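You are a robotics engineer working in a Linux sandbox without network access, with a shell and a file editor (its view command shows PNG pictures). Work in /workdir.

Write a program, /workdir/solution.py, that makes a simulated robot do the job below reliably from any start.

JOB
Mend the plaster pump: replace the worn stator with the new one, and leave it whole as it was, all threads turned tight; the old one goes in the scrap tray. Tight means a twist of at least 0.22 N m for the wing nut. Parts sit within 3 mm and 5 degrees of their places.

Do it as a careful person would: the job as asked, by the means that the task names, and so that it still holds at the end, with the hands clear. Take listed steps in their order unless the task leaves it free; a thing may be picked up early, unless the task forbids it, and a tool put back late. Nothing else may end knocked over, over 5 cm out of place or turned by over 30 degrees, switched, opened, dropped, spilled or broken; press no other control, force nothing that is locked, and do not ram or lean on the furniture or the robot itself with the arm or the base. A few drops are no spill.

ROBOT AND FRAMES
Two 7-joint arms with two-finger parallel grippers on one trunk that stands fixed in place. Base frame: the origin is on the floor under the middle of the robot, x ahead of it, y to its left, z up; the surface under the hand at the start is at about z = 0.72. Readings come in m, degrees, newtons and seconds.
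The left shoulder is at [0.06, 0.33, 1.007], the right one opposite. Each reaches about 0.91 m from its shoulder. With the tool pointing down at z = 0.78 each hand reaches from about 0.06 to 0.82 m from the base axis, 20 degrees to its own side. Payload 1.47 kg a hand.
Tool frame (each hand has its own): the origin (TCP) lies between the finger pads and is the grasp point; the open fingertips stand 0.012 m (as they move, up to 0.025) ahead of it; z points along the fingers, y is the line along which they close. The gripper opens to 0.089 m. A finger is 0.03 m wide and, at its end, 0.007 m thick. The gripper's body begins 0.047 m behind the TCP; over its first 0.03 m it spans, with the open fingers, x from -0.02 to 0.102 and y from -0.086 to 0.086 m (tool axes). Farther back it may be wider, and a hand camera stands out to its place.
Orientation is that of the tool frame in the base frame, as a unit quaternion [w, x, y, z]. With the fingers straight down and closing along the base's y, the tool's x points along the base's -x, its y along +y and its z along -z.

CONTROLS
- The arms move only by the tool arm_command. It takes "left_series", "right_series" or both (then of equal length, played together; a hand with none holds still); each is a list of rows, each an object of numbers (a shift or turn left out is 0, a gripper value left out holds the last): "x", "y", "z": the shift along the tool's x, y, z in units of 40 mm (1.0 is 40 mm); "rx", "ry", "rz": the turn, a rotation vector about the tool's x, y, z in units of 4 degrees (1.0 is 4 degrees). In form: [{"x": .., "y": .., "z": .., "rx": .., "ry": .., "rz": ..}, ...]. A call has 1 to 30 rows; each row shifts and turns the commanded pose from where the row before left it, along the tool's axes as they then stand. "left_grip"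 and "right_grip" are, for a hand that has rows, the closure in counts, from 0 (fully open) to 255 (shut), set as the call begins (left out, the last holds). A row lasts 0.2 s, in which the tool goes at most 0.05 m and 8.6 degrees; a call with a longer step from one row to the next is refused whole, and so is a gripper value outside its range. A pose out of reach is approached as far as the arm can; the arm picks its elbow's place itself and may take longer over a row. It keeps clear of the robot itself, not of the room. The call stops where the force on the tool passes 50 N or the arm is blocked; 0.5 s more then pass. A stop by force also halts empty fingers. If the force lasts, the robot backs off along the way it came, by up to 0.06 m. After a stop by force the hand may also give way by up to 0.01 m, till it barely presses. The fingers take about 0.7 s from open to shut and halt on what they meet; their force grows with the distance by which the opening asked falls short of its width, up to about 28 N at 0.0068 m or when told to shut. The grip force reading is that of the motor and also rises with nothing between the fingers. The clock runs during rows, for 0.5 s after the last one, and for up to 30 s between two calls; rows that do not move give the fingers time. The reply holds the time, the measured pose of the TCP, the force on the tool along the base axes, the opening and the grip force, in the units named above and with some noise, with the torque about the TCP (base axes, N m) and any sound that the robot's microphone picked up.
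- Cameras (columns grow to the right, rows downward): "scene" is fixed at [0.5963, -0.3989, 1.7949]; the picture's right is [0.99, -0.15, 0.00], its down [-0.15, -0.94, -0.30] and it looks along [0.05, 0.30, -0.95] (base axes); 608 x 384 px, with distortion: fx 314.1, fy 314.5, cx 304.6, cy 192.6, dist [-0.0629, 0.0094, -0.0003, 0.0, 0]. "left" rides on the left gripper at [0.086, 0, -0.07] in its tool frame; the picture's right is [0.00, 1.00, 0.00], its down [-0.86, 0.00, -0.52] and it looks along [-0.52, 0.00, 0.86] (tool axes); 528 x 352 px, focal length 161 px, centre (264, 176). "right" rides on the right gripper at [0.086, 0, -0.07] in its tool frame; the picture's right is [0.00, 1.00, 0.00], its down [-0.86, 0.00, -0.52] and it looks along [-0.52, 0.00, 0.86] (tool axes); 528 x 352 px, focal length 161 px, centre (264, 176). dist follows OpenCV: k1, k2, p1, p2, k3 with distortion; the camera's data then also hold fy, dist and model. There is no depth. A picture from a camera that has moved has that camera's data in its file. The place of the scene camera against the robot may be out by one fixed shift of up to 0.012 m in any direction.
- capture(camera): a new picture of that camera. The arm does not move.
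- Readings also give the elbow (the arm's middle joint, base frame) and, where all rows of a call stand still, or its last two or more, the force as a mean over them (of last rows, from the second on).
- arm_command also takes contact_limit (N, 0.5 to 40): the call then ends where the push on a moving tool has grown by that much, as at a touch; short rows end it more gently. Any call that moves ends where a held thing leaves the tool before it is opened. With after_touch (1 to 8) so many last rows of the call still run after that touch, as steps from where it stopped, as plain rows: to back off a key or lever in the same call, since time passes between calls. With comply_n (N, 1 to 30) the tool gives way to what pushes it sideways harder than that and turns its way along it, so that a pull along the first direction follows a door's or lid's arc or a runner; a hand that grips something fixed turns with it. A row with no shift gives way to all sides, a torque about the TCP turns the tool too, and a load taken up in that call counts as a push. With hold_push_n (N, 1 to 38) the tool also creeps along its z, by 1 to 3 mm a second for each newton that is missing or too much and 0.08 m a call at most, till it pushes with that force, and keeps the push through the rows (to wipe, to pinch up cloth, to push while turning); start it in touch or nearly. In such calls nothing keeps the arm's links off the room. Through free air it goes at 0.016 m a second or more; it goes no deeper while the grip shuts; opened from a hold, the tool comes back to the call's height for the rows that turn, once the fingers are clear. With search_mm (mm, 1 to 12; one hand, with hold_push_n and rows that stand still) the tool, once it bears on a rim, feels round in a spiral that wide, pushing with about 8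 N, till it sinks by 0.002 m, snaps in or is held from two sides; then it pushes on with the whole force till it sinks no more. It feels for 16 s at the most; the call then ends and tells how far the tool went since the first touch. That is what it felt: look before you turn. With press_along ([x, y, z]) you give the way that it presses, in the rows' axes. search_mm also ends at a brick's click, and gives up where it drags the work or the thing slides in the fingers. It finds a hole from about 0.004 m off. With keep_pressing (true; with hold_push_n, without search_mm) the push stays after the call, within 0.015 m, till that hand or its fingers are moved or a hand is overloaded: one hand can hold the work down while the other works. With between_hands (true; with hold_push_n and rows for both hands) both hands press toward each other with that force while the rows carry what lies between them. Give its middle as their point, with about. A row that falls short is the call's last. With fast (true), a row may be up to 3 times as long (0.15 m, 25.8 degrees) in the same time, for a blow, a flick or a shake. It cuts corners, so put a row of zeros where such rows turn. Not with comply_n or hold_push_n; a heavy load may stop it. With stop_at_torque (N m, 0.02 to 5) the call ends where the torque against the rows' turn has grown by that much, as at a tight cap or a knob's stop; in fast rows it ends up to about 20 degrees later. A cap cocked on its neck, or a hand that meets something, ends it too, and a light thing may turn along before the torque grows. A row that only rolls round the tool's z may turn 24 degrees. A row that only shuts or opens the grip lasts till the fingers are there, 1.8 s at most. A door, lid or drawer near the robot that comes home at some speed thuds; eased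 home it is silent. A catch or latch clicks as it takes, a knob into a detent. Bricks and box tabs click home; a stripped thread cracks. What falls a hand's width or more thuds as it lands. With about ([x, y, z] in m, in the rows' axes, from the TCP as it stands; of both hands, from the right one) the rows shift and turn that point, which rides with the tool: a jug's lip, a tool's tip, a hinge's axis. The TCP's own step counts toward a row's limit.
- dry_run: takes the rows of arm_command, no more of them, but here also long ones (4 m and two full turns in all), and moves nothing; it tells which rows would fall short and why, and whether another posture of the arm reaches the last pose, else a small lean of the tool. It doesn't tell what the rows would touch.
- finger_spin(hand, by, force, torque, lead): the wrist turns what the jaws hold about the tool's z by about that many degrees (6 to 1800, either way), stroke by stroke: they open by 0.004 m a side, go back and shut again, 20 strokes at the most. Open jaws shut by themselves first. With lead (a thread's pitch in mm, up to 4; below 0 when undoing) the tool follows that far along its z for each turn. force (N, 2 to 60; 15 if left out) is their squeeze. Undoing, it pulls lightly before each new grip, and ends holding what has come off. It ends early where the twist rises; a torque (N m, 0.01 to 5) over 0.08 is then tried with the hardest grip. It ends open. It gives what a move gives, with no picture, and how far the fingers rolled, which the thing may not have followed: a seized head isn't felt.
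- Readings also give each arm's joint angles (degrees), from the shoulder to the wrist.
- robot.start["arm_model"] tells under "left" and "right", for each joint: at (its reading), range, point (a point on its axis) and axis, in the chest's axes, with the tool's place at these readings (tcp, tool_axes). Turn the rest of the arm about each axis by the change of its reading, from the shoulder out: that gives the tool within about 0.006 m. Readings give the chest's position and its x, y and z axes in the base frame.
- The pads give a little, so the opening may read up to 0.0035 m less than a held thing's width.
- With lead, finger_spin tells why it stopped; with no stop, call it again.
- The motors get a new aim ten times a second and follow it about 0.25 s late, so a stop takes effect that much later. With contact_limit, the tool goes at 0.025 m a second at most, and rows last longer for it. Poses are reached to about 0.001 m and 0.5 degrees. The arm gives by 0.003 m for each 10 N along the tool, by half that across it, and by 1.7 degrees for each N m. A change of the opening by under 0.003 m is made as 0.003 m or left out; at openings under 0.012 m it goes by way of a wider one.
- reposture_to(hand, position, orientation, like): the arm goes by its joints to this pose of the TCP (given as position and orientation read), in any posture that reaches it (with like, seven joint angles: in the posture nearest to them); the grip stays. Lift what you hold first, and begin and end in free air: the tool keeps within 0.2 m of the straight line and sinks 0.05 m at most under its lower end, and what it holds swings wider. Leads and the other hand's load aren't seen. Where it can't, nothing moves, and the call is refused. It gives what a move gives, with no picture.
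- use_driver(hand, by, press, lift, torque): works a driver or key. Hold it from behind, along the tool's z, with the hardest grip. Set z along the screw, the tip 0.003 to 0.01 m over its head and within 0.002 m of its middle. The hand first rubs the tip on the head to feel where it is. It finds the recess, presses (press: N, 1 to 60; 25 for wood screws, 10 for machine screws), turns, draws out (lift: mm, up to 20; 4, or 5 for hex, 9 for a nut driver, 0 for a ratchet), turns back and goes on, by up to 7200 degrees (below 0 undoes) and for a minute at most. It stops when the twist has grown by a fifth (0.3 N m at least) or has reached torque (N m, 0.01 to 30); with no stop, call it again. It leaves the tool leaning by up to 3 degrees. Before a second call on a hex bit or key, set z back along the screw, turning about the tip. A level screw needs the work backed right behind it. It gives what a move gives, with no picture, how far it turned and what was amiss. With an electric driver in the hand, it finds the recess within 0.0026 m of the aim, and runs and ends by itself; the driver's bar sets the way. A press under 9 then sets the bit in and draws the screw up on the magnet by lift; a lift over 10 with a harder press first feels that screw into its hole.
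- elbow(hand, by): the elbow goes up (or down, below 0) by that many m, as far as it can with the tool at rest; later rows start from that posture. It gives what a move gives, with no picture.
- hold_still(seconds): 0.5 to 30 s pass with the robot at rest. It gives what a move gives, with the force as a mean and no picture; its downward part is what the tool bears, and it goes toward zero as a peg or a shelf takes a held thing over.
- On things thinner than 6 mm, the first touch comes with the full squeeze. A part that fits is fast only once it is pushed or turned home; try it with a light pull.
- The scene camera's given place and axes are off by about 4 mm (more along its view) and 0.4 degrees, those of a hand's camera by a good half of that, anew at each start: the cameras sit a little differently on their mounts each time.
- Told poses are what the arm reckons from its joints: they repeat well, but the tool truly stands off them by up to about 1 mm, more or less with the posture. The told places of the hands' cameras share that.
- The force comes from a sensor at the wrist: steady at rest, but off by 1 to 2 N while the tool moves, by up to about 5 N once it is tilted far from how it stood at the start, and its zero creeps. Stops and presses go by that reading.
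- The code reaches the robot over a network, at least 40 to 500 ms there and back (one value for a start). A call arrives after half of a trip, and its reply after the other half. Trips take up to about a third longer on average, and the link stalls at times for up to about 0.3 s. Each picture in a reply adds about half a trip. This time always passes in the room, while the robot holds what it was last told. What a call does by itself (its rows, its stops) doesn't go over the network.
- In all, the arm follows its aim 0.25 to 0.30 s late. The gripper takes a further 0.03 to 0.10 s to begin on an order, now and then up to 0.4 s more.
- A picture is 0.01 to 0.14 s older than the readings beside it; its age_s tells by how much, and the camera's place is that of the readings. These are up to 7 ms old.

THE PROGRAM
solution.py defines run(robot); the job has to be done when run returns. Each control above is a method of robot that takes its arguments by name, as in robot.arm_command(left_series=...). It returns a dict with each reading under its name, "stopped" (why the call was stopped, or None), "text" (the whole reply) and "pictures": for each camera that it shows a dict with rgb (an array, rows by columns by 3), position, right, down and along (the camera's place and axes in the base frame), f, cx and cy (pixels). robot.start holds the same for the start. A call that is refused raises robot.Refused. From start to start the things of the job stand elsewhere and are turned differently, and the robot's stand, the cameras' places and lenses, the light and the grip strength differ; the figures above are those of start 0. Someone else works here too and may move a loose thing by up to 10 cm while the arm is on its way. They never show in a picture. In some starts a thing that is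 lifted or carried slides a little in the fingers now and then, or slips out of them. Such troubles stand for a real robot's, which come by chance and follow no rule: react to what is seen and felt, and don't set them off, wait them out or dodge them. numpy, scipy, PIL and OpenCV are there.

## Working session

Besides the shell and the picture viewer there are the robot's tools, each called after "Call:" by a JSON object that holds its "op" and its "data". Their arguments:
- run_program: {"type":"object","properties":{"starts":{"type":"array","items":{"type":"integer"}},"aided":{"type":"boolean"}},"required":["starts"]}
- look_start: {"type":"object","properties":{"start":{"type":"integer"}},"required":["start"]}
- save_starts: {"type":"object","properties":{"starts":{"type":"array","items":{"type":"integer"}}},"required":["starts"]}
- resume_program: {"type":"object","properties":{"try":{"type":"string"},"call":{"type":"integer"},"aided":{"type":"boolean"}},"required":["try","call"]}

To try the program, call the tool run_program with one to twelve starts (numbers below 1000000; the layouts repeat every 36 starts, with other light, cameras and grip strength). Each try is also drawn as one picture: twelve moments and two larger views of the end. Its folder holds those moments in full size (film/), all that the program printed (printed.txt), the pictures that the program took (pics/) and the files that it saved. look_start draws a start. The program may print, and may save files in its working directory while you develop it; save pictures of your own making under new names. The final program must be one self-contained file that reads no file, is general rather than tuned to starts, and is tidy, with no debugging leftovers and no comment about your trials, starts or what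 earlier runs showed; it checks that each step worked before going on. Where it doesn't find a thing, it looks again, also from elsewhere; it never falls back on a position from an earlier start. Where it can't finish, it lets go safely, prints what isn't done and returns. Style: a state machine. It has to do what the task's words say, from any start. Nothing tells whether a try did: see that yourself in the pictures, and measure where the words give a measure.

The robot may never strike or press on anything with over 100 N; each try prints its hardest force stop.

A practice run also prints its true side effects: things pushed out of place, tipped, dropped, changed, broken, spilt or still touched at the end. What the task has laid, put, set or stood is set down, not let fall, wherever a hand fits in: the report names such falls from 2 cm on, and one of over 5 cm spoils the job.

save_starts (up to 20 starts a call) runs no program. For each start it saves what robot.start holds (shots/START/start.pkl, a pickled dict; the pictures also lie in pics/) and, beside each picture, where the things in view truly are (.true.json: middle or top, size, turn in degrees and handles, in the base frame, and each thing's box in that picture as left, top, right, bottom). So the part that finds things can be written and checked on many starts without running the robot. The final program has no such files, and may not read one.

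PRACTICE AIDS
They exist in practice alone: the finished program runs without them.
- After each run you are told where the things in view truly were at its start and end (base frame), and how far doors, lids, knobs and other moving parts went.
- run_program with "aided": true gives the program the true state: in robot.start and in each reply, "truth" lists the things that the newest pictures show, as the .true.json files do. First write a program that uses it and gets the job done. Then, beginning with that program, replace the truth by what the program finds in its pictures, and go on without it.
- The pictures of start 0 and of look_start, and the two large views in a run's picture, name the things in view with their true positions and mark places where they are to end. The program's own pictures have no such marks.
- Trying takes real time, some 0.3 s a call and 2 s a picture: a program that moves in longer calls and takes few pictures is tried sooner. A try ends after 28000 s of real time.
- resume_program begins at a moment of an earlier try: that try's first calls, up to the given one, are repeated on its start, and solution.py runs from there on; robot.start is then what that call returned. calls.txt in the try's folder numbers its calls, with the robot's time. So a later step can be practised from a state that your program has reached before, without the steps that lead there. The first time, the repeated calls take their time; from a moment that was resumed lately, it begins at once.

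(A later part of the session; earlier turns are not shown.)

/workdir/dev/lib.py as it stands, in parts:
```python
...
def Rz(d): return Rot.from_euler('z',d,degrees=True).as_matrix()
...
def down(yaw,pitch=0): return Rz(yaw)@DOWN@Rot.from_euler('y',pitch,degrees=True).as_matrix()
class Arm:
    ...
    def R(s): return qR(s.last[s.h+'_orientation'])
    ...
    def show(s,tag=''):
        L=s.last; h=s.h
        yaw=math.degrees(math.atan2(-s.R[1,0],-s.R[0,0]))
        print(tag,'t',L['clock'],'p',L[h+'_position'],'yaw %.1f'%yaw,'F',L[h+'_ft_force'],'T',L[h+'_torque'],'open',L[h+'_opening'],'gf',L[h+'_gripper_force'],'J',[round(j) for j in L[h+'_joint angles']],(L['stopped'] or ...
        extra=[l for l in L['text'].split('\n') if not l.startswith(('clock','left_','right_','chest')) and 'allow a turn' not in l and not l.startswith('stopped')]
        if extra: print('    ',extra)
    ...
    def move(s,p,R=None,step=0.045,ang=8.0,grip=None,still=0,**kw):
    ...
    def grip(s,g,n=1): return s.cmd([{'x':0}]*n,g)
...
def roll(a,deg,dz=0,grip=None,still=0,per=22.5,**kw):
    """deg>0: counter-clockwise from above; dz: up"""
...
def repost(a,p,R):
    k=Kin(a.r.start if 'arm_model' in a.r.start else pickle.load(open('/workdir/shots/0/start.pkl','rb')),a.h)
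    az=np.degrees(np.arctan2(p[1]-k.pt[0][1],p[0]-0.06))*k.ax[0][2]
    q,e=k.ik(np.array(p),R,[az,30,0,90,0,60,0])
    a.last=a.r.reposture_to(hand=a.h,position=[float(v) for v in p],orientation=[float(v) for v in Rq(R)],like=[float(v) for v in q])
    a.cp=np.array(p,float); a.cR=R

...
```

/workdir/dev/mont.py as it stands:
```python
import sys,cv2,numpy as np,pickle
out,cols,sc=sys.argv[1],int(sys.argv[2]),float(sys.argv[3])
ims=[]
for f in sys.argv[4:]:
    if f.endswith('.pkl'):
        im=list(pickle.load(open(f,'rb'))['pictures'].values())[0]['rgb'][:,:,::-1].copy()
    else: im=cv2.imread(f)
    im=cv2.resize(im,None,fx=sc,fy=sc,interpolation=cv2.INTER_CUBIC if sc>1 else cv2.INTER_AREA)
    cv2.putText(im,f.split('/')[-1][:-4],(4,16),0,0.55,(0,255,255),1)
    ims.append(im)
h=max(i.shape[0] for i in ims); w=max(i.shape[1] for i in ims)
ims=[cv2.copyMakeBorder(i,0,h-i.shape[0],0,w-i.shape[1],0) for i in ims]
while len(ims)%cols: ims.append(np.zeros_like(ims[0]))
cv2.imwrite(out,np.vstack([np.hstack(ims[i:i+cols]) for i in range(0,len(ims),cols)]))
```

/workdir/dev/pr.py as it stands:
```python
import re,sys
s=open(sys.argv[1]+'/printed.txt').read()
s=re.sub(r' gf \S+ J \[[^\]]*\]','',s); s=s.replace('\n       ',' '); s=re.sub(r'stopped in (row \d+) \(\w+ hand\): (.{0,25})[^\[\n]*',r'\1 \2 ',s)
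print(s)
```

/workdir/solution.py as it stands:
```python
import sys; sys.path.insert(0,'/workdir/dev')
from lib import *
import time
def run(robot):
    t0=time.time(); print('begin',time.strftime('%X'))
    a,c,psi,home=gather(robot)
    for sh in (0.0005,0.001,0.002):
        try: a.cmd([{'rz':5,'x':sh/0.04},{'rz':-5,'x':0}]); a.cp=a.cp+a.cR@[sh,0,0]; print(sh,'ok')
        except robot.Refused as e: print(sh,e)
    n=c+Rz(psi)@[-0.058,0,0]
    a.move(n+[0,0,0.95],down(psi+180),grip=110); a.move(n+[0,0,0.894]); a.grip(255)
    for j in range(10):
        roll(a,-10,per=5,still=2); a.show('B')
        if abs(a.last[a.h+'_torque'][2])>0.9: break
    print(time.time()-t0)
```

View /tmp/a.png

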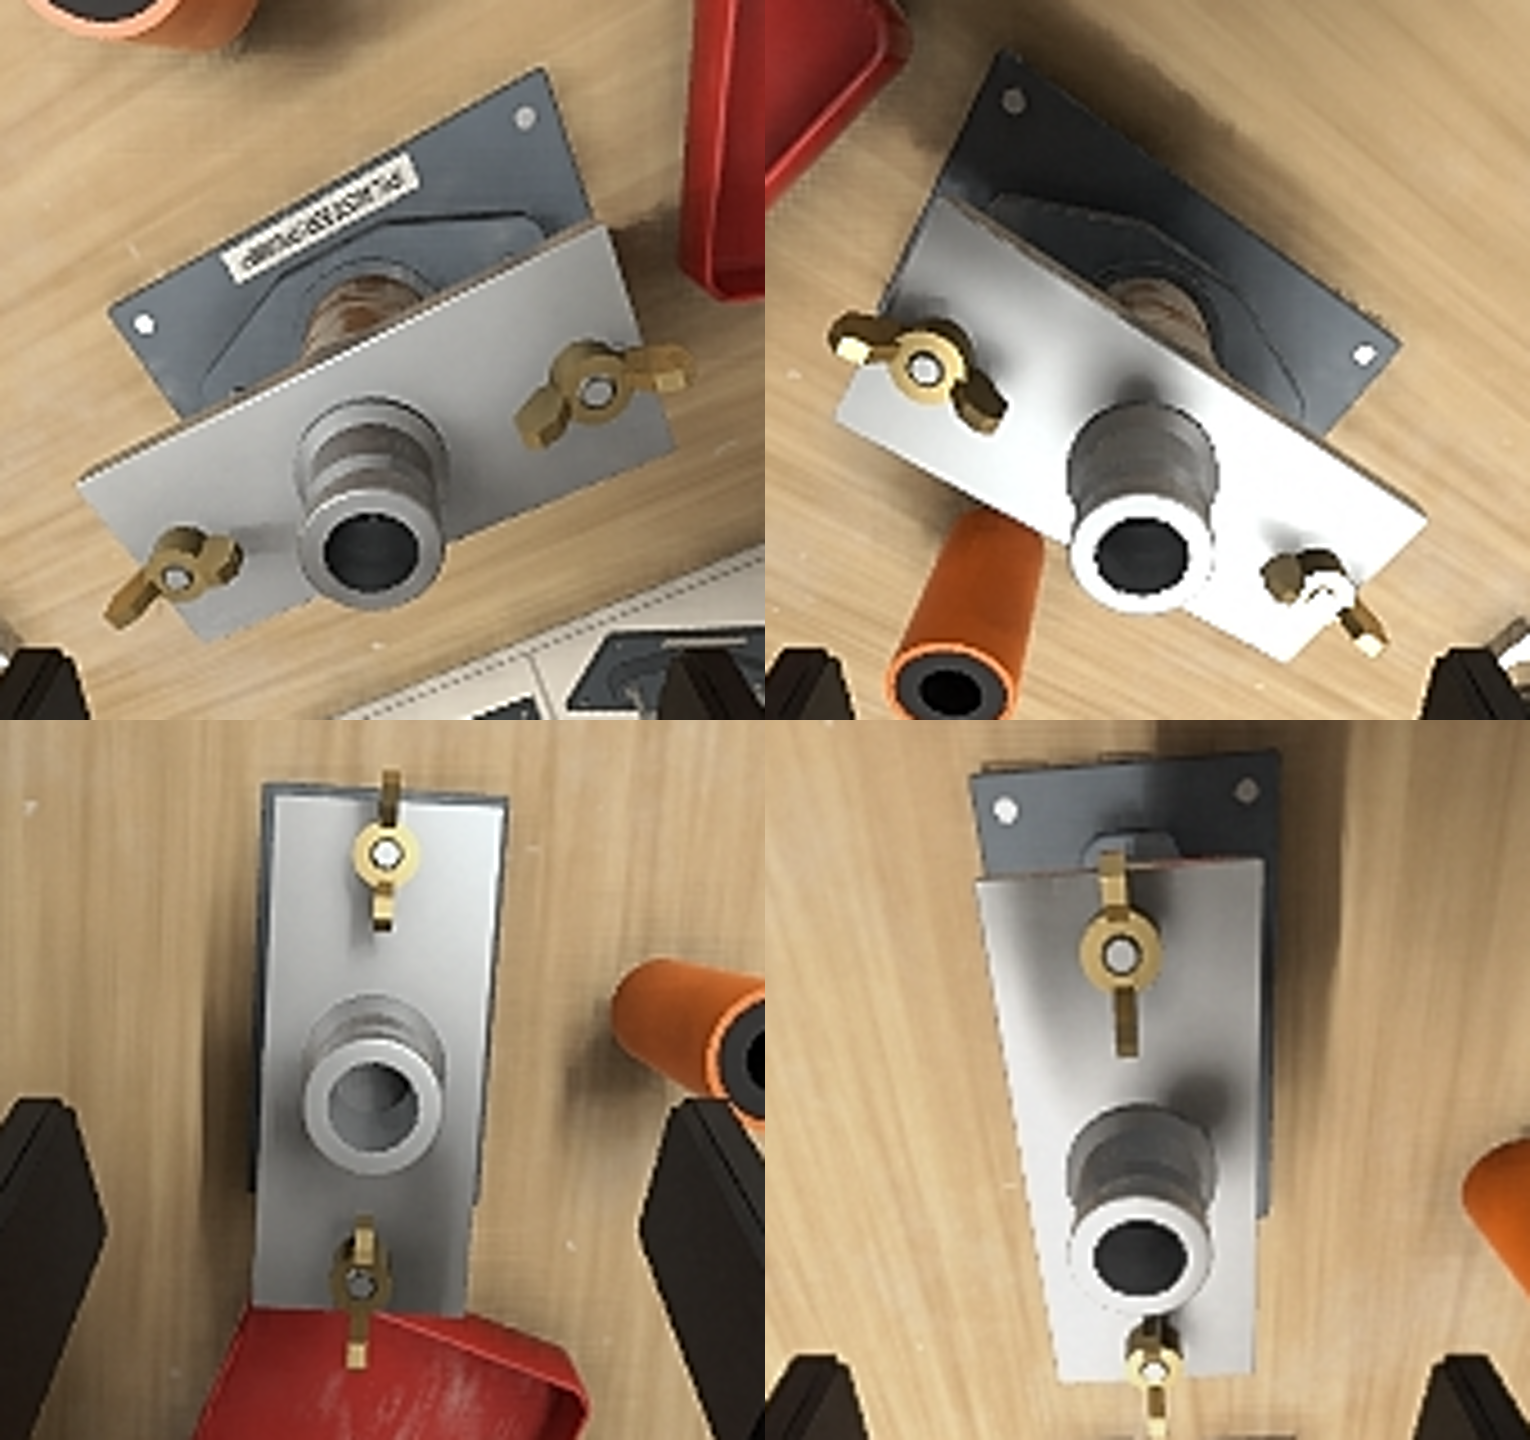

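```bash
cd /workdir; cat > dev/rect.py <<'E'
import pickle,cv2,numpy as np
def load(f):
    r=pickle.load(open(f,'rb')); return list(r['pictures'].values())[0], r.get('truth')
def proj(p,X):
    d=X-p['position']; z=d@p['along']
    return np.stack([p['cx']+p['f']*(d@p['right'])/z,p['cy']+p['f']*(d@p['down'])/z],-1)
def rect(p,c,yaw,z,hx=0.1,hy=0.07,res=0.00025,grid=0.01):
    xs=np.arange(-hx,hx,res); ys=np.arange(hy,-hy,-res); X,Y=np.meshgrid(xs,ys); a=np.radians(yaw)
    P=np.stack([c[0]+X*np.cos(a)-Y*np.sin(a),c[1]+X*np.sin(a)+Y*np.cos(a),X*0+z],-1)
    uv=proj(p,P).astype(np.float32)
    im=cv2.remap(p['rgb'][:,:,::-1].copy(),uv[...,0],uv[...,1],cv2.INTER_CUBIC)
    for x in np.arange(-round(hx/grid),round(hx/grid))*grid:
        for y in np.arange(-round(hy/grid),round(hy/grid)+1)*grid:
            cv2.circle(im,(int(round((x+hx)/res)),int(round((hy-y)/res))),1,(0,255,0) if abs(x)>1e-6 and abs(y)>1e-6 else (0,0,255),-1)
    return im
E
python3 - <<'E'
import sys; sys.path.insert(0,'dev')
from rect import *
ims=[]
for f in ['c1','c0']:
    p,t=load(f'runs/015_start23/{f}.pkl')
    ims.append(np.vstack([rect(p,(0.665,0.365),0,z,hy=0.06) for z in (0.728,0.856,0.896)]))
cv2.imwrite('/tmp/a.png',np.hstack(ims))
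E
python3 dev/mont.py /tmp/b.png 3 1 runs/010_start0/{v0a,v0b,v1a,v1b,v2}.pkl runs/011_start0/v?.pkl runs/012_start0/v?.pkl runs/014_start0/v0.pkl
```

```text
(no output)
```

View /tmp/a.png

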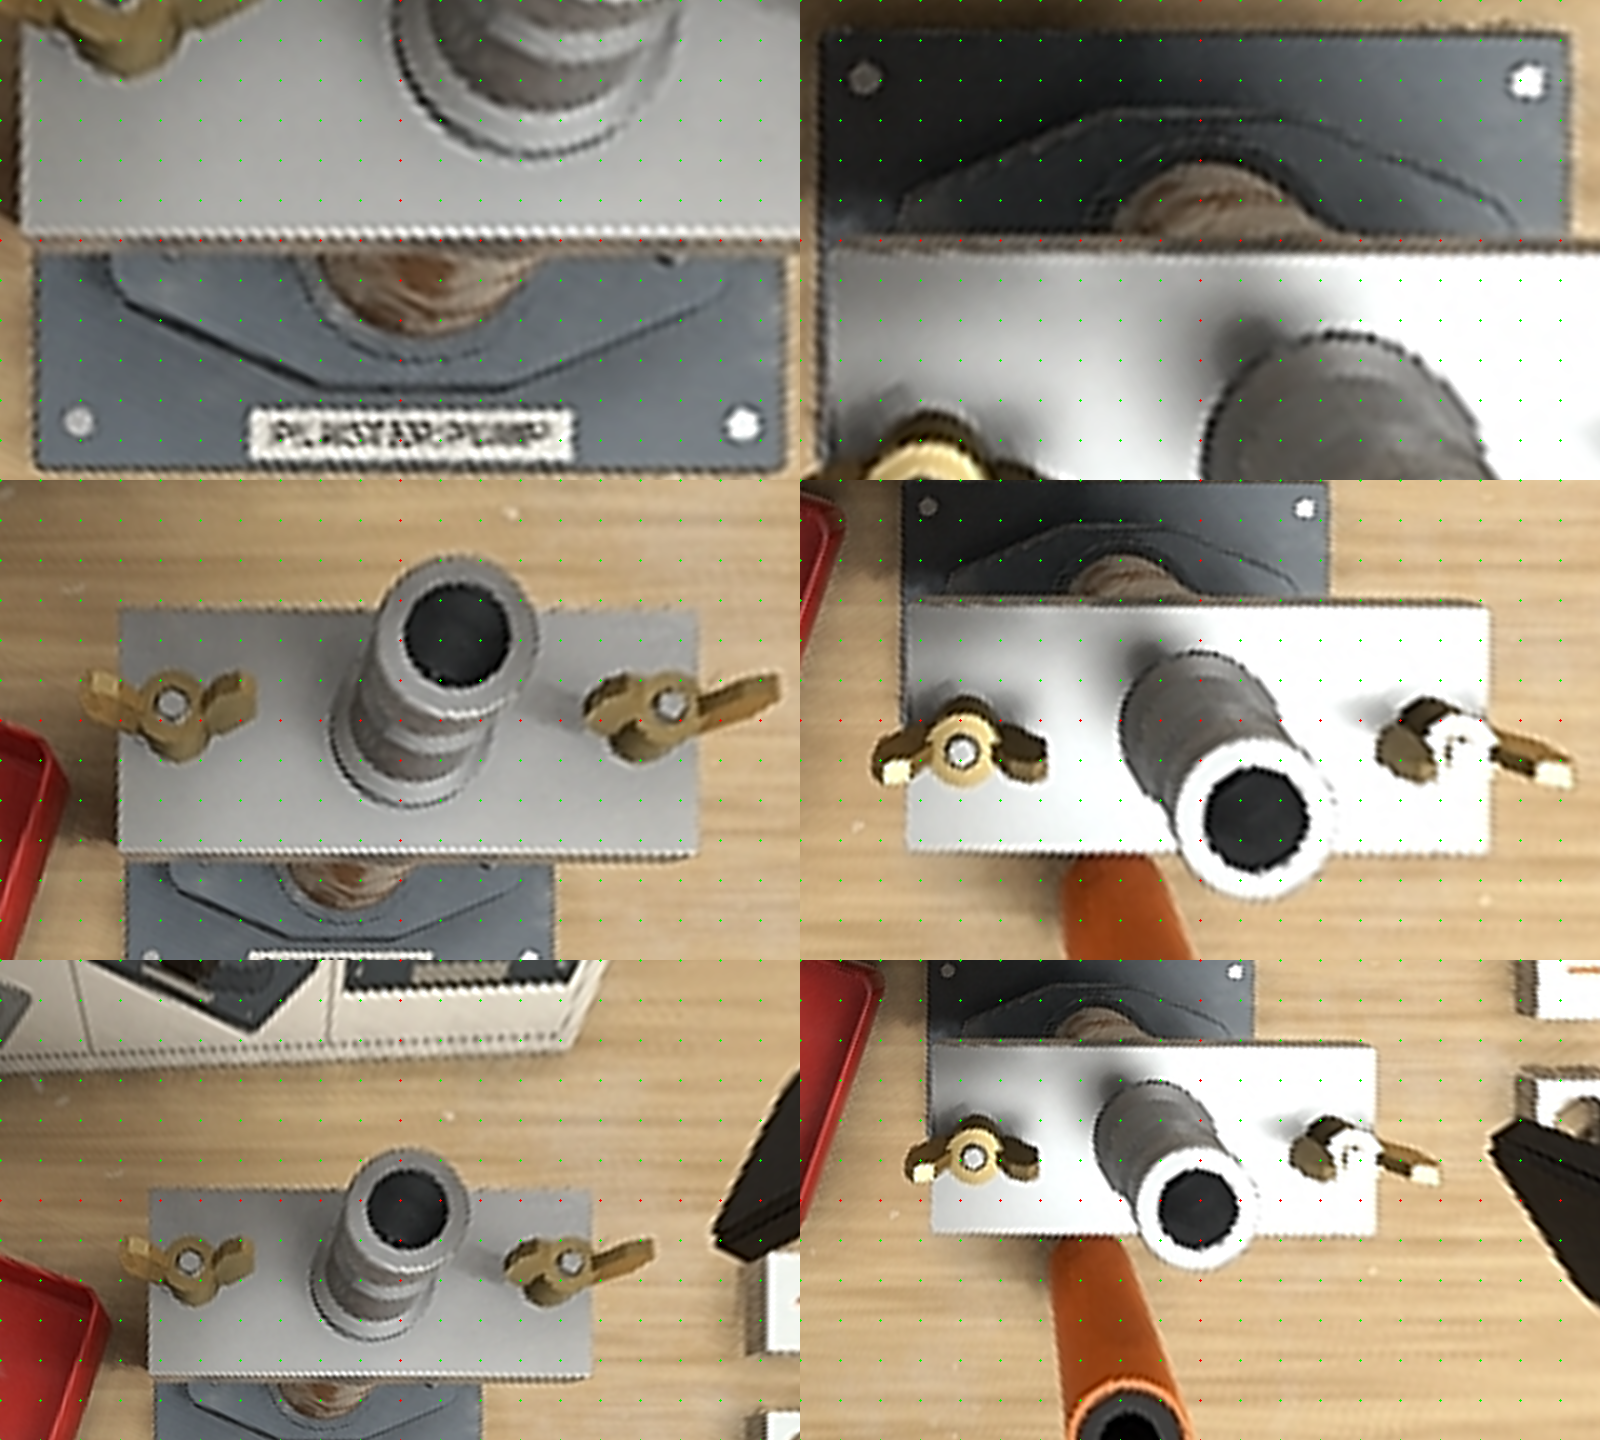

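View /tmp/b.png

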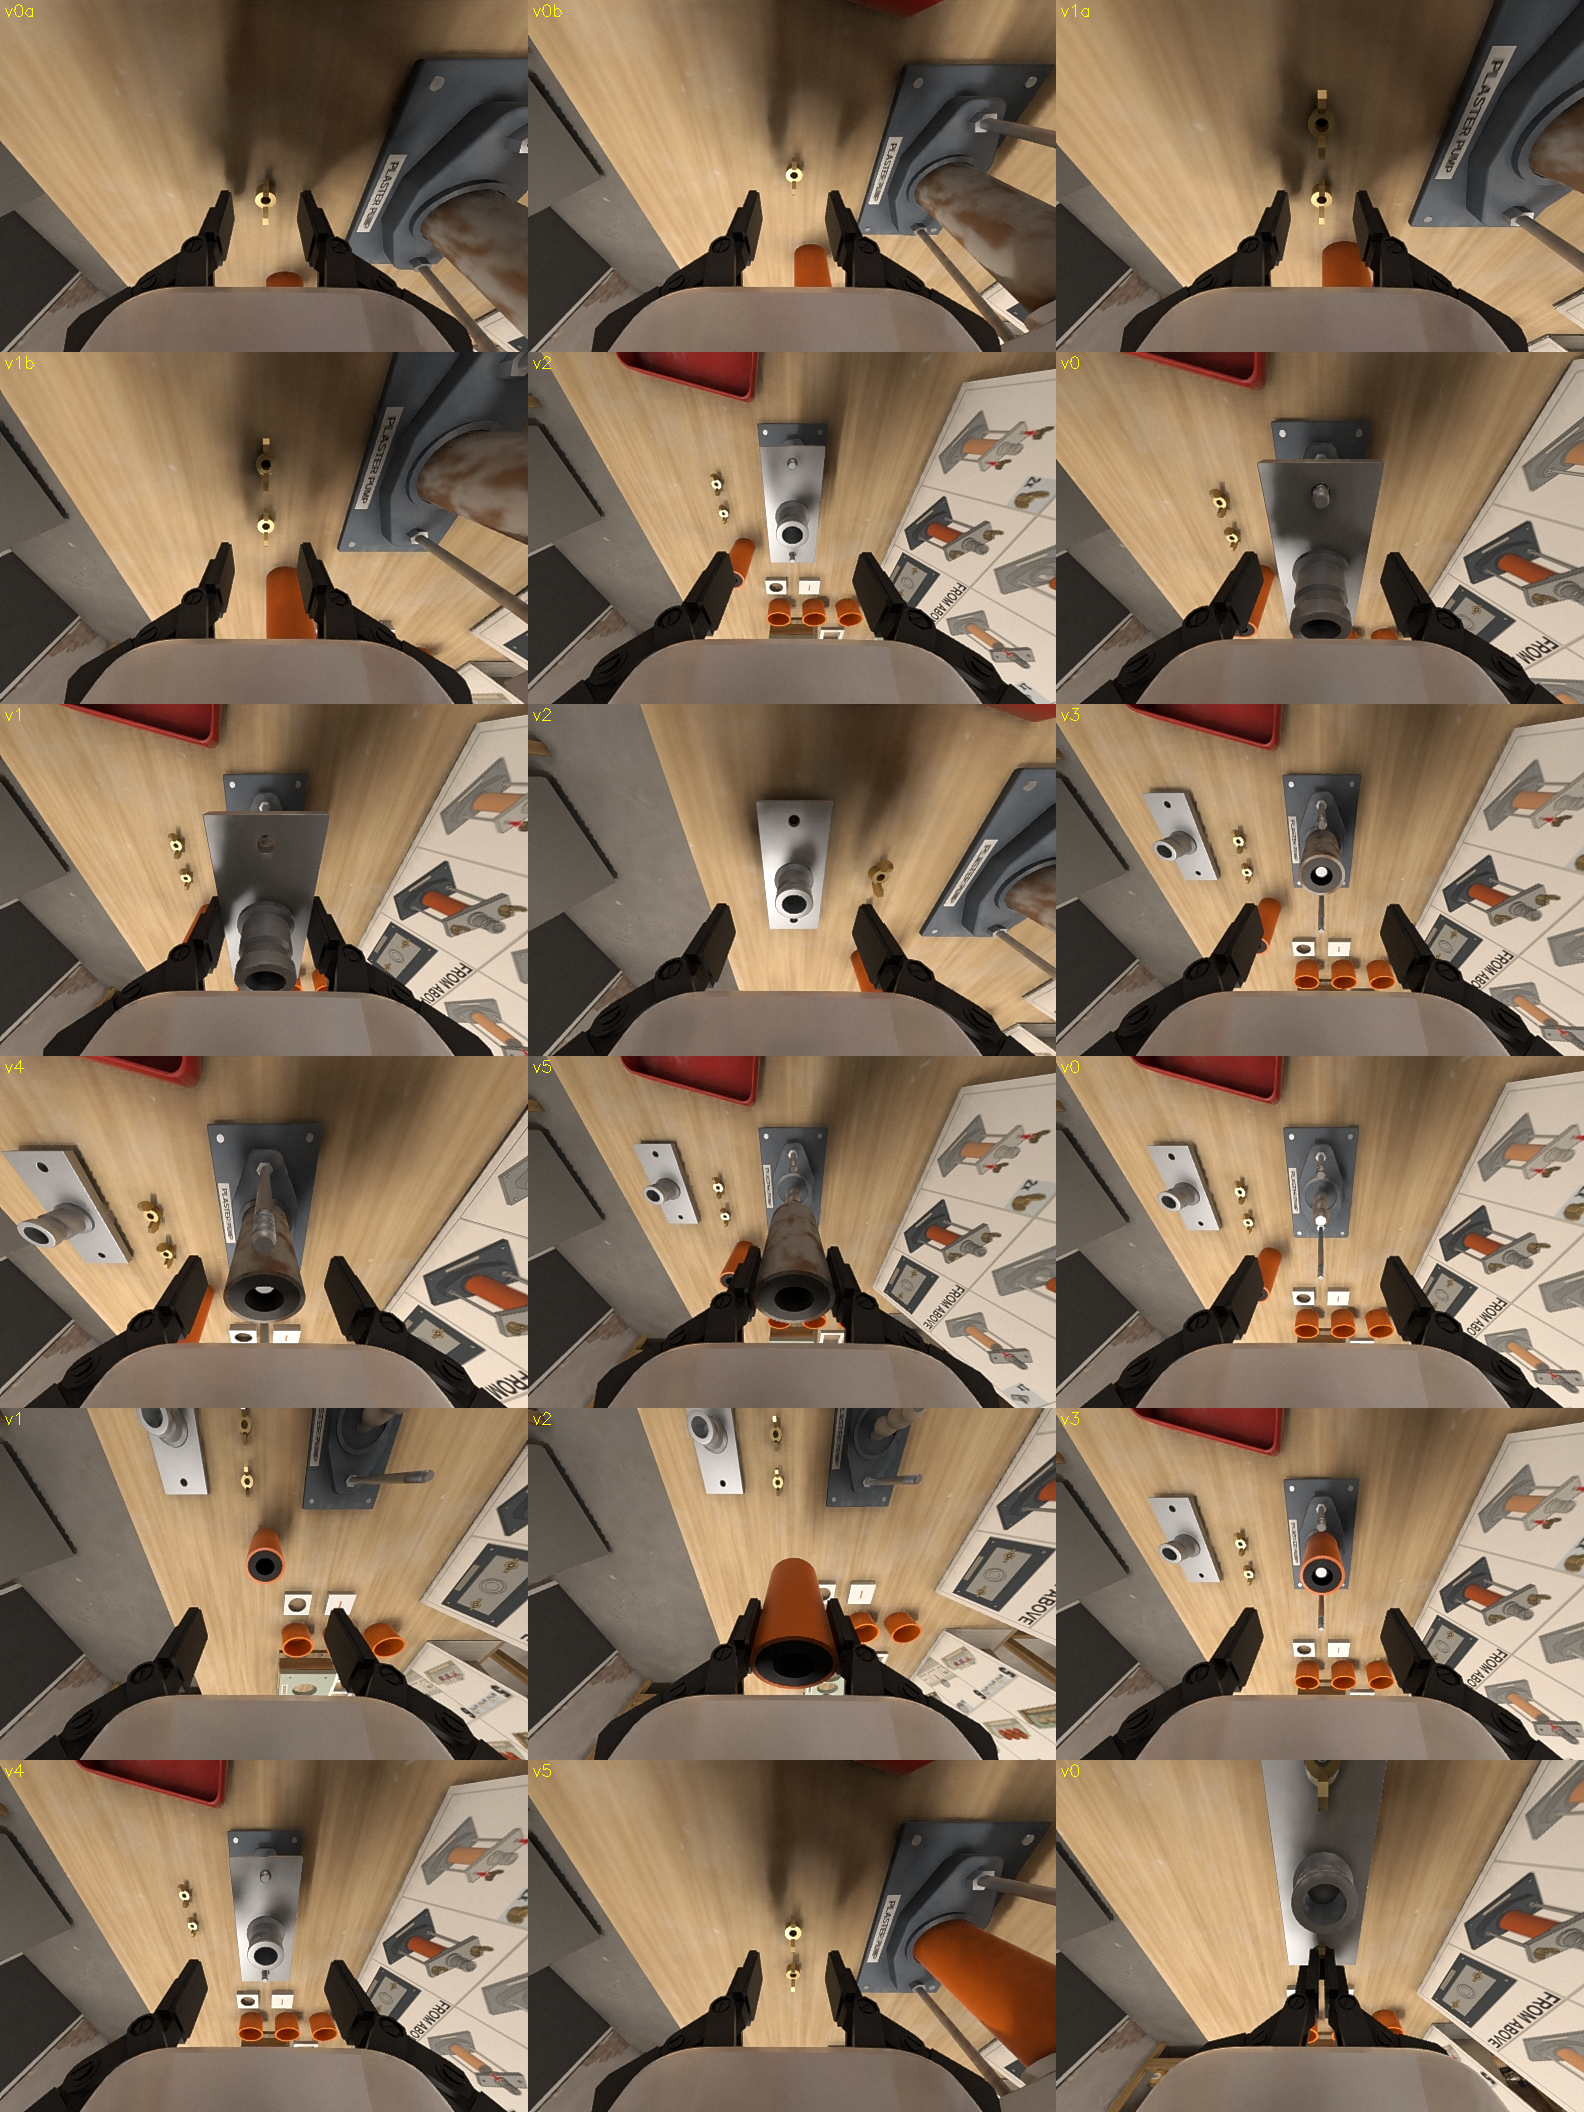

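```bash
cd /workdir; cat runs/014_start0/solution.py; tail -12 runs/014_start0/calls.txt | cut -c1-250; python3 dev/pr.py runs/014_start0/printed.txt 2>/dev/null | tail -22 | cut -c1-260; python3 - <<'E'
import pickle
s=pickle.load(open('shots/0/start.pkl','rb')); print(s['arm_model']['right']['range']); print(s['text'][:1500])
E
```

```text
import sys; sys.path.insert(0,'/workdir/dev')
from lib import *
import time
C=np.array([0.658,-0.141,0.])
def L(x,y,z): return C+Rz(-45)@np.array([x,y,z])
def t1(a): print('      ',[(t['centre'],t['yaw'],t['tilt']) for t in a.last['truth'] if t['name'] in('wing nut','outlet flange') and t['centre'][2]>0.8])
def run(robot):
    t0=time.time()
    a=Arm(robot,'right'); a.cR=down(-45); a.cp=L(-0.058,0,0.915)
    def up(z): a.move(np.r_[a.cp[:2],z])
    def start(x,offs):
        for off in offs:
            a.move(L(x+off[0],off[1],0.912),still=1); a.show('over'); t1(a)
            a.cmd([{}]*3,hold_push_n=6,search_mm=4); a.show('search %s'%(off,)); t1(a); a.sync(); a.cR=down(-45)
            if off is not offs[-1]: up(0.913)
        n=L(x,0,0); z=a.p[2]
        for k in range(11):
            roll(a,-180,-0.0006)
            if k in(0,1,10): a.show('turn %d'%k); t1(a)
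            a.cmd([{}]*2+[{'rz':-22.5/4}]*8,110); a.cR=down(-45)
            a.move(n+[0,0,0.901-0.000625*(k+1)],grip=255,still=1)
    start(-0.058,[(0.003,0.001),(0.0015,-0.001)])
    a.grip(110); up(0.93)
    P=L(0.06,-0.14,0)
    a.move(P+[0,0,0.93],grip=110); a.move(P+[0,0,0.7595],step=0.03); a.grip(255); up(0.93)
    a.move(L(0.058,0,0.93))
    start(0.058,[(0,0.0015)])
    a.snap('v0')
    roll(a,-150,-0.0005); a.show('x'); t1(a)
    for j in range(12):
        roll(a,-10,per=5,still=2); a.show('B'); t1(a)
        if abs(a.last['right_torque'][2])>0.3: break
    print(time.time()-t0)
228 501.5 s arm_command
229 503.0 s arm_command
230 504.5 s arm_command
231 506.0 s arm_command
232 507.6 s arm_command
233 509.1 s arm_command
234 510.6 s arm_command
235 512.1 s arm_command
236 513.7 s arm_command
237 515.2 s arm_command
238 516.8 s arm_command
239 518.3 s arm_command
[[-175.0, 175.0], [-116.0, 118.0], [-175.0, 175.0], [-3.0, 181.0], [-175.0, 175.0], [-95.0, 178.0], [-175.0, 175.0]]
clock: 0.0
left_position: [0.3173, 0.0441, 1.1597]
left_orientation: [0.001, 0.0, 1.0, 0.0]
left_ft_force: [0.0, 0.0, 0.0]
left_torque: [0.0, 0.0, 0.0]
left_opening: 0.0888
left_gripper_force: 0.0
left_joint angles: [42.3, -15.5, 4.6, 101.2, 1.2, 94.2, -133.2]
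left_elbow: [0.0359, 0.3459, 1.3032]
right_position: [0.3715, -0.2776, 1.1333]
right_orientation: [0.0, 0.0, 1.0, 0.0]
right_ft_force: [0.0, 0.0, 0.0]
right_torque: [0.0, 0.0, 0.0]
right_opening: 0.0888
right_gripper_force: 0.1
right_joint angles: [78.8, -46.8, -39.2, 115.0, -28.2, 102.9, -137.2]
right_elbow: [0.0571, -0.5189, 1.2369]
chest position: [0.0001, 0.0, 1.0069]
chest axes: [[1.0, 0.0004, 0.0], [-0.0004, 1.0, 0.0], [0.0, 0.0, 1.0]]
```

```bash
cd /workdir; cat dev/pr.py; tail -12 runs/014_start0/printed.txt | cut -c1-260; cat > solution.py <<'E'
import sys; sys.path.insert(0,'/workdir/dev')
from lib import *
C=np.array([0.658,-0.141,0.])
def L(x,y,z): return C+Rz(-45)@np.array([x,y,z])
def t1(a,tag): 
    print(tag,'z',a.p[2],'yaw %.1f'%math.degrees(math.atan2(-a.R[1,0],-a.R[0,0])),'F',a.F,'Tz',a.last['right_torque'][2],'op',a.last['right_opening'],(a.last['stopped'] or '')[:40],[(t['centre'][2],t['yaw'],t['tilt']) for t in a.last['truth'] if t['name'] in('wing nut','outlet flange') and t['centre'][2]>0.8])
def wing(a,x):
    n=[t for t in a.last['truth'] if t['name']=='wing nut' and np.linalg.norm(np.array(t['centre'][:2])-L(x,0,0)[:2])<0.01][0]
    return n['yaw']
def run(robot):
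    a=Arm(robot,'right'); t1(a,'s')
    def tight(x,lim):
        a.grip(110); a.move(np.r_[a.cp[:2],0.93]); a.move(L(x,0,0.93))
        w=wing(a,x); w=(w-197)%180+197
        a.move(L(x,0,0.93),down(290)); a.move(L(x,0,0.93),down(w)); a.move(L(x,0,0.894)); a.grip(255); t1(a,'grip %s'%x)
        for j in range(14):
            roll(a,-10,per=5,still=2); t1(a,'  ')
            if abs(a.last['right_torque'][2])>lim: break
        a.grip(110); t1(a,'open')
    a.move(a.cp,down(math.degrees(math.atan2(-a.R[1,0],-a.R[0,0]))),grip=110)
    a.move(np.r_[a.cp[:2],0.93])
    repost(a,L(0.058,0,0.95),down(200))
    tight(0.058,0.3); tight(-0.058,0.3); tight(0.058,0.35); tight(-0.058,0.5); tight(0.058,0.6)
    a.move(np.r_[a.cp[:2],1.0])
E
```

```text
import re,sys
s=open(sys.argv[1]+'/printed.txt').read()
s=re.sub(r' gf \S+ J \[[^\]]*\]','',s); s=s.replace('\n       ',' '); s=re.sub(r'stopped in (row \d+) \(\w+ hand\): (.{0,25})[^\[\n]*',r'\1 \2 ',s)
print(s)
       [([0.658, -0.141, 0.869], -45.0, 0), ([0.617, -0.1, 0.868], -45.0, 0), ([0.699, -0.182, 0.867], 95.0, 0)]
B t 512.1 p [0.6983, -0.183, 0.8942] yaw 84.6 F [-0.2, -3.0, 3.4] T [-0.23, 0.14, 0.05] open 0.0044 gf 25.7 J [24, 41, -16, 72, 11, 67, 103] 
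       [([0.658, -0.141, 0.869], -45.0, 0), ([0.617, -0.1, 0.868], -45.0, 0), ([0.699, -0.182, 0.867], 85.0, 0)]
B t 513.7 p [0.6984, -0.1831, 0.8942] yaw 74.7 F [-3.2, -2.8, 4.5] T [-0.16, 0.21, 0.06] open 0.0044 gf 26.5 J [25, 42, -18, 72, 13, 68, 112] 
       [([0.658, -0.141, 0.869], -45.0, 0), ([0.617, -0.1, 0.868], -45.0, 0), ([0.699, -0.182, 0.867], 75.0, 0)]
B t 515.2 p [0.6983, -0.1832, 0.8942] yaw 65.0 F [-0.7, -2.6, 3.2] T [-0.21, 0.16, 0.07] open 0.0044 gf 26.3 J [26, 42, -20, 72, 14, 68, 121] 
       [([0.658, -0.141, 0.869], -45.0, 0), ([0.617, -0.1, 0.868], -45.0, 0), ([0.699, -0.182, 0.867], 65.0, 0)]
B t 516.8 p [0.6983, -0.1831, 0.8942] yaw 54.9 F [-0.9, -2.9, 3.4] T [-0.03, 0.13, 0.13] open 0.0044 gf 26.4 J [27, 42, -21, 72, 15, 68, 130] 
       [([0.658, -0.141, 0.869], -45.0, 0), ([0.617, -0.1, 0.868], -45.0, 0), ([0.699, -0.182, 0.867], 55.0, 0)]
B t 518.3 p [0.6982, -0.1831, 0.8942] yaw 45.0 F [-1.1, -2.7, 3.1] T [-0.08, 0.17, 0.19] open 0.0044 gf 26.6 J [28, 42, -23, 72, 16, 68, 140] 
       [([0.659, -0.141, 0.869], -45.0, 0), ([0.617, -0.1, 0.868], -45.0, 0), ([0.699, -0.182, 0.867], 45.0, 0)]
584.8626546859741
```

Call:
{"op": "resume_program", "data": {"try": "014_start0", "call": 239, "aided": true}}

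```text
start 0: the program ran to its end; ended at 632 s after 63 calls; force stops 0; side effects: none; picture: runs/016_start0/film.png
truly, at the start (base frame, m): new stator middle [0.683, -0.327, 0.77], turned -128.0 degrees; outlet flange middle [0.658, -0.141, 0.869], turned -45.0 degrees; wing nut middle [0.617, -0.1, 0.867], turned -45.0 degrees; wing nut middle [0.699, -0.182, 0.867], turned -45.0 degrees; worn stator middle [0.658, -0.141, 0.796], turned -45.0 degrees; worm scrap top [0.427, -0.076, 0.724], turned -58.0 degrees
truly, at the end (base frame, m): new stator middle [0.658, -0.141, 0.796], turned -127.0 degrees; outlet flange middle [0.659, -0.141, 0.869], turned -45.0 degrees; wing nut middle [0.617, -0.1, 0.868], turned 171.0 degrees; wing nut middle [0.699, -0.182, 0.867], turned 25.0 degrees; worn stator middle [0.427, -0.076, 0.774], turned -45.0 degrees; worm scrap top [0.427, -0.076, 0.724], turned -58.0 degrees; switch rocker middle [0.888, -0.307, 0.727], turned -45.0 degrees; socket cover middle [0.824, -0.371, 0.727], turned -45.0 degrees; pump leaflet middle [0.939, 0.038, 0.853], turned -48.0 degrees; scrap tray middle [0.427, -0.076, 0.737], turned -58.0 degrees; wall box middle [0.895, -0.435, 0.743], turned -45.0 degrees; wall box middle [0.967, -0.362, 0.743], turned -45.0 degrees; wall box middle [1.039, -0.29, 0.743], turned -45.0 degrees
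aw -84.8 F [-0.2 -3.5  0.3] Tz 0.13 op 0.0044  [(0.869, -45.0, 0), (0.868, -85.0, 0), (0.867, 26.0, 0)]
   z 0.8946 yaw -94.9 F [-0.4 -2.7  0.4] Tz 0.17 op 0.0044  [(0.869, -45.0, 0), (0.868, -94.0, 0), (0.867, 26.0, 0)]
   z 0.8945 yaw -104.6 F [ 0.2 -2.9  0.6] Tz 0.23 op 0.0044  [(0.869, -45.0, 0), (0.868, -104.0, 0), (0.867, 26.0, 0)]
   z 0.8945 yaw -114.7 F [-0.5 -3.7  0.7] Tz 0.18 op 0.0044  [(0.869, -45.0, 0), (0.868, -114.0, 0), (0.867, 26.0, 0)]
   z 0.8945 yaw -124.8 F [ 0.4 -2.8  0. ] Tz 0.21 op 0.0044  [(0.869, -45.0, 0), (0.868, -124.0, 0), (0.867, 26.0, 0)]
   z 0.8945 yaw -134.5 F [ 2.  -2.3  0.7] Tz 0.23 op 0.0044  [(0.869, -45.0, 0), (0.868, -134.0, 0), (0.867, 26.0, 0)]
   z 0.8945 yaw -144.4 F [ 0.1 -3.8  0.3] Tz 0.26 op 0.0048  [(0.869, -45.0, 0), (0.868, -144.0, 0), (0.867, 26.0, 0)]
   z 0.8945 yaw -154.3 F [-1.  -4.5  0.7] Tz 0.31 op 0.0048  [(0.869, -45.0, 0), (0.868, -154.0, 0), (0.867, 26.0, 0)]
open z 0.8939 yaw -155.0 F [ 0.7 -0.2  0.2] Tz 0.0 op 0.0499  [(0.869, -45.0, 0), (0.868, -154.0, 0), (0.867, 26.0, 0)]
grip 0.058 z 0.895 yaw -153.8 F [ 0.8 -2.5  2.3] Tz 0.07 op 0.0044  [(0.869, -45.0, 0), (0.868, -154.0, 0), (0.867, 26.0, 0)]
   z 0.8952 yaw -162.2 F [ 3.7 -3.2  0.4] Tz 0.86 op 0.0087  [(0.869, -45.0, 0), (0.868, -154.0, 0), (0.867, 26.0, 0)]
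open z 0.8944 yaw -160.8 F [0.9 0.  0.8] Tz 0.0 op 0.0504  [(0.869, -45.0, 0), (0.868, -154.0, 0), (0.867, 25.0, 0)]
grip -0.058 z 0.8945 yaw -150.7 F [0.3 2.4 0.5] Tz 0.0 op 0.0044  [(0.869, -45.0, 0), (0.868, -151.0, 0), (0.867, 25.0, 0)]
   z 0.8944 yaw -159.7 F [-0.6  2.8  3.1] Tz 0.38 op 0.0048  [(0.869, -45.0, 0), (0.868, -159.0, 0), (0.867, 25.0, 0)]
   z 0.8942 yaw -169.6 F [-0.7  3.   2.2] Tz 0.41 op 0.0048  [(0.869, -45.0, 0), (0.868, -169.0, 0), (0.867, 25.0, 0)]
   z 0.8944 yaw -179.5 F [-2.   3.8  3.6] Tz 0.48 op 0.0048  [(0.869, -45.0, 0), (0.868, -179.0, 0), (0.867, 25.0, 0)]
   z 0.8941 yaw 170.5 F [-1.   5.1  2.3] Tz 0.56 op 0.0048  [(0.869, -45.0, 0), (0.868, 172.0, 0), (0.867, 25.0, 0)]
open z 0.8938 yaw 170.9 F [ 0.7 -0.9  0.2] Tz -0.01 op 0.0504  [(0.869, -45.0, 0), (0.868, 171.0, 0), (0.867, 25.0, 0)]
grip 0.058 z 0.8941 yaw -152.9 F [-0.9 -4.1  1.3] Tz -0.63 op 0.0053  [(0.869, -45.0, 0), (0.868, 171.0, 0), (0.867, 26.0, 0)]
   z 0.8943 yaw -160.2 F [-0.5 -5.6  1.3] Tz 0.84 op 0.0076  [(0.869, -45.0, 0), (0.868, 171.0, 0), (0.867, 26.0, 0)]
open z 0.894 yaw -158.9 F [ 0.8 -0.5  0.3] Tz -0.01 op 0.0504  [(0.869, -45.0, 0), (0.868, 171.0, 0), (0.867, 25.0, 0)]
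```

```bash
cd /workdir; cut -c1-150 runs/016_start0/printed.txt | head -22; grep -h -i -m3 -E "crack|click|heard|sound" runs/016_start0/*.txt
```

```text
s z 0.8942 yaw 45.0 F [-1.1 -2.7  3.1] Tz 0.19 op 0.0044  [(0.869, -45.0, 0), (0.868, -45.0, 0), (0.867, 45.0, 0)]
grip 0.058 z 0.8956 yaw -134.9 F [ 3.1 -1.5  0.3] Tz 0.01 op 0.0044  [(0.869, -45.0, 0), (0.868, -45.0, 0), (0.867, 45.0, 0)]
   z 0.8956 yaw -144.4 F [ 4.  -0.9  0.6] Tz 0.28 op 0.0048  [(0.869, -45.0, 0), (0.868, -45.0, 0), (0.867, 36.0, 0)]
   z 0.8956 yaw -154.3 F [ 4.3 -0.3  0.4] Tz 0.38 op 0.0048  [(0.869, -45.0, 0), (0.868, -45.0, 0), (0.867, 26.0, 0)]
open z 0.894 yaw -154.9 F [ 0.7 -0.2  0.2] Tz 0.0 op 0.0504  [(0.869, -45.0, 0), (0.868, -45.0, 0), (0.867, 26.0, 0)]
grip -0.058 z 0.8947 yaw -45.1 F [-2.  -1.9  1.2] Tz 0.03 op 0.0044  [(0.869, -45.0, 0), (0.868, -45.0, 0), (0.867, 26.0, 0)]
   z 0.8946 yaw -54.9 F [-0.5 -2.6  0.6] Tz 0.09 op 0.0044  [(0.869, -45.0, 0), (0.868, -55.0, 0), (0.867, 26.0, 0)]
   z 0.8946 yaw -64.8 F [-0.1 -3.1  0.1] Tz 0.11 op 0.0044  [(0.869, -45.0, 0), (0.868, -65.0, 0), (0.867, 26.0, 0)]
   z 0.8946 yaw -74.9 F [ 0.  -2.7  0.5] Tz 0.13 op 0.0044  [(0.869, -45.0, 0), (0.868, -75.0, 0), (0.867, 26.0, 0)]
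   z 0.8946 yaw -84.8 F [-0.2 -3.5  0.3] Tz 0.13 op 0.0044  [(0.869, -45.0, 0), (0.868, -85.0, 0), (0.867, 26.0, 0)]
   z 0.8946 yaw -94.9 F [-0.4 -2.7  0.4] Tz 0.17 op 0.0044  [(0.869, -45.0, 0), (0.868, -94.0, 0), (0.867, 26.0, 0)]
   z 0.8945 yaw -104.6 F [ 0.2 -2.9  0.6] Tz 0.23 op 0.0044  [(0.869, -45.0, 0), (0.868, -104.0, 0), (0.867, 26.0, 0)]
   z 0.8945 yaw -114.7 F [-0.5 -3.7  0.7] Tz 0.18 op 0.0044  [(0.869, -45.0, 0), (0.868, -114.0, 0), (0.867, 26.0, 0)]
   z 0.8945 yaw -124.8 F [ 0.4 -2.8  0. ] Tz 0.21 op 0.0044  [(0.869, -45.0, 0), (0.868, -124.0, 0), (0.867, 26.0, 0)]
   z 0.8945 yaw -134.5 F [ 2.  -2.3  0.7] Tz 0.23 op 0.0044  [(0.869, -45.0, 0), (0.868, -134.0, 0), (0.867, 26.0, 0)]
   z 0.8945 yaw -144.4 F [ 0.1 -3.8  0.3] Tz 0.26 op 0.0048  [(0.869, -45.0, 0), (0.868, -144.0, 0), (0.867, 26.0, 0)]
   z 0.8945 yaw -154.3 F [-1.  -4.5  0.7] Tz 0.31 op 0.0048  [(0.869, -45.0, 0), (0.868, -154.0, 0), (0.867, 26.0, 0)]
open z 0.8939 yaw -155.0 F [ 0.7 -0.2  0.2] Tz 0.0 op 0.0499  [(0.869, -45.0, 0), (0.868, -154.0, 0), (0.867, 26.0, 0)]
grip 0.058 z 0.895 yaw -153.8 F [ 0.8 -2.5  2.3] Tz 0.07 op 0.0044  [(0.869, -45.0, 0), (0.868, -154.0, 0), (0.867, 26.0, 0)]
   z 0.8952 yaw -162.2 F [ 3.7 -3.2  0.4] Tz 0.86 op 0.0087  [(0.869, -45.0, 0), (0.868, -154.0, 0), (0.867, 26.0, 0)]
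open z 0.8944 yaw -160.8 F [0.9 0.  0.8] Tz 0.0 op 0.0504  [(0.869, -45.0, 0), (0.868, -154.0, 0), (0.867, 25.0, 0)]
grip -0.058 z 0.8945 yaw -150.7 F [0.3 2.4 0.5] Tz 0.0 op 0.0044  [(0.869, -45.0, 0), (0.868, -151.0, 0), (0.867, 25.0, 0)]
```

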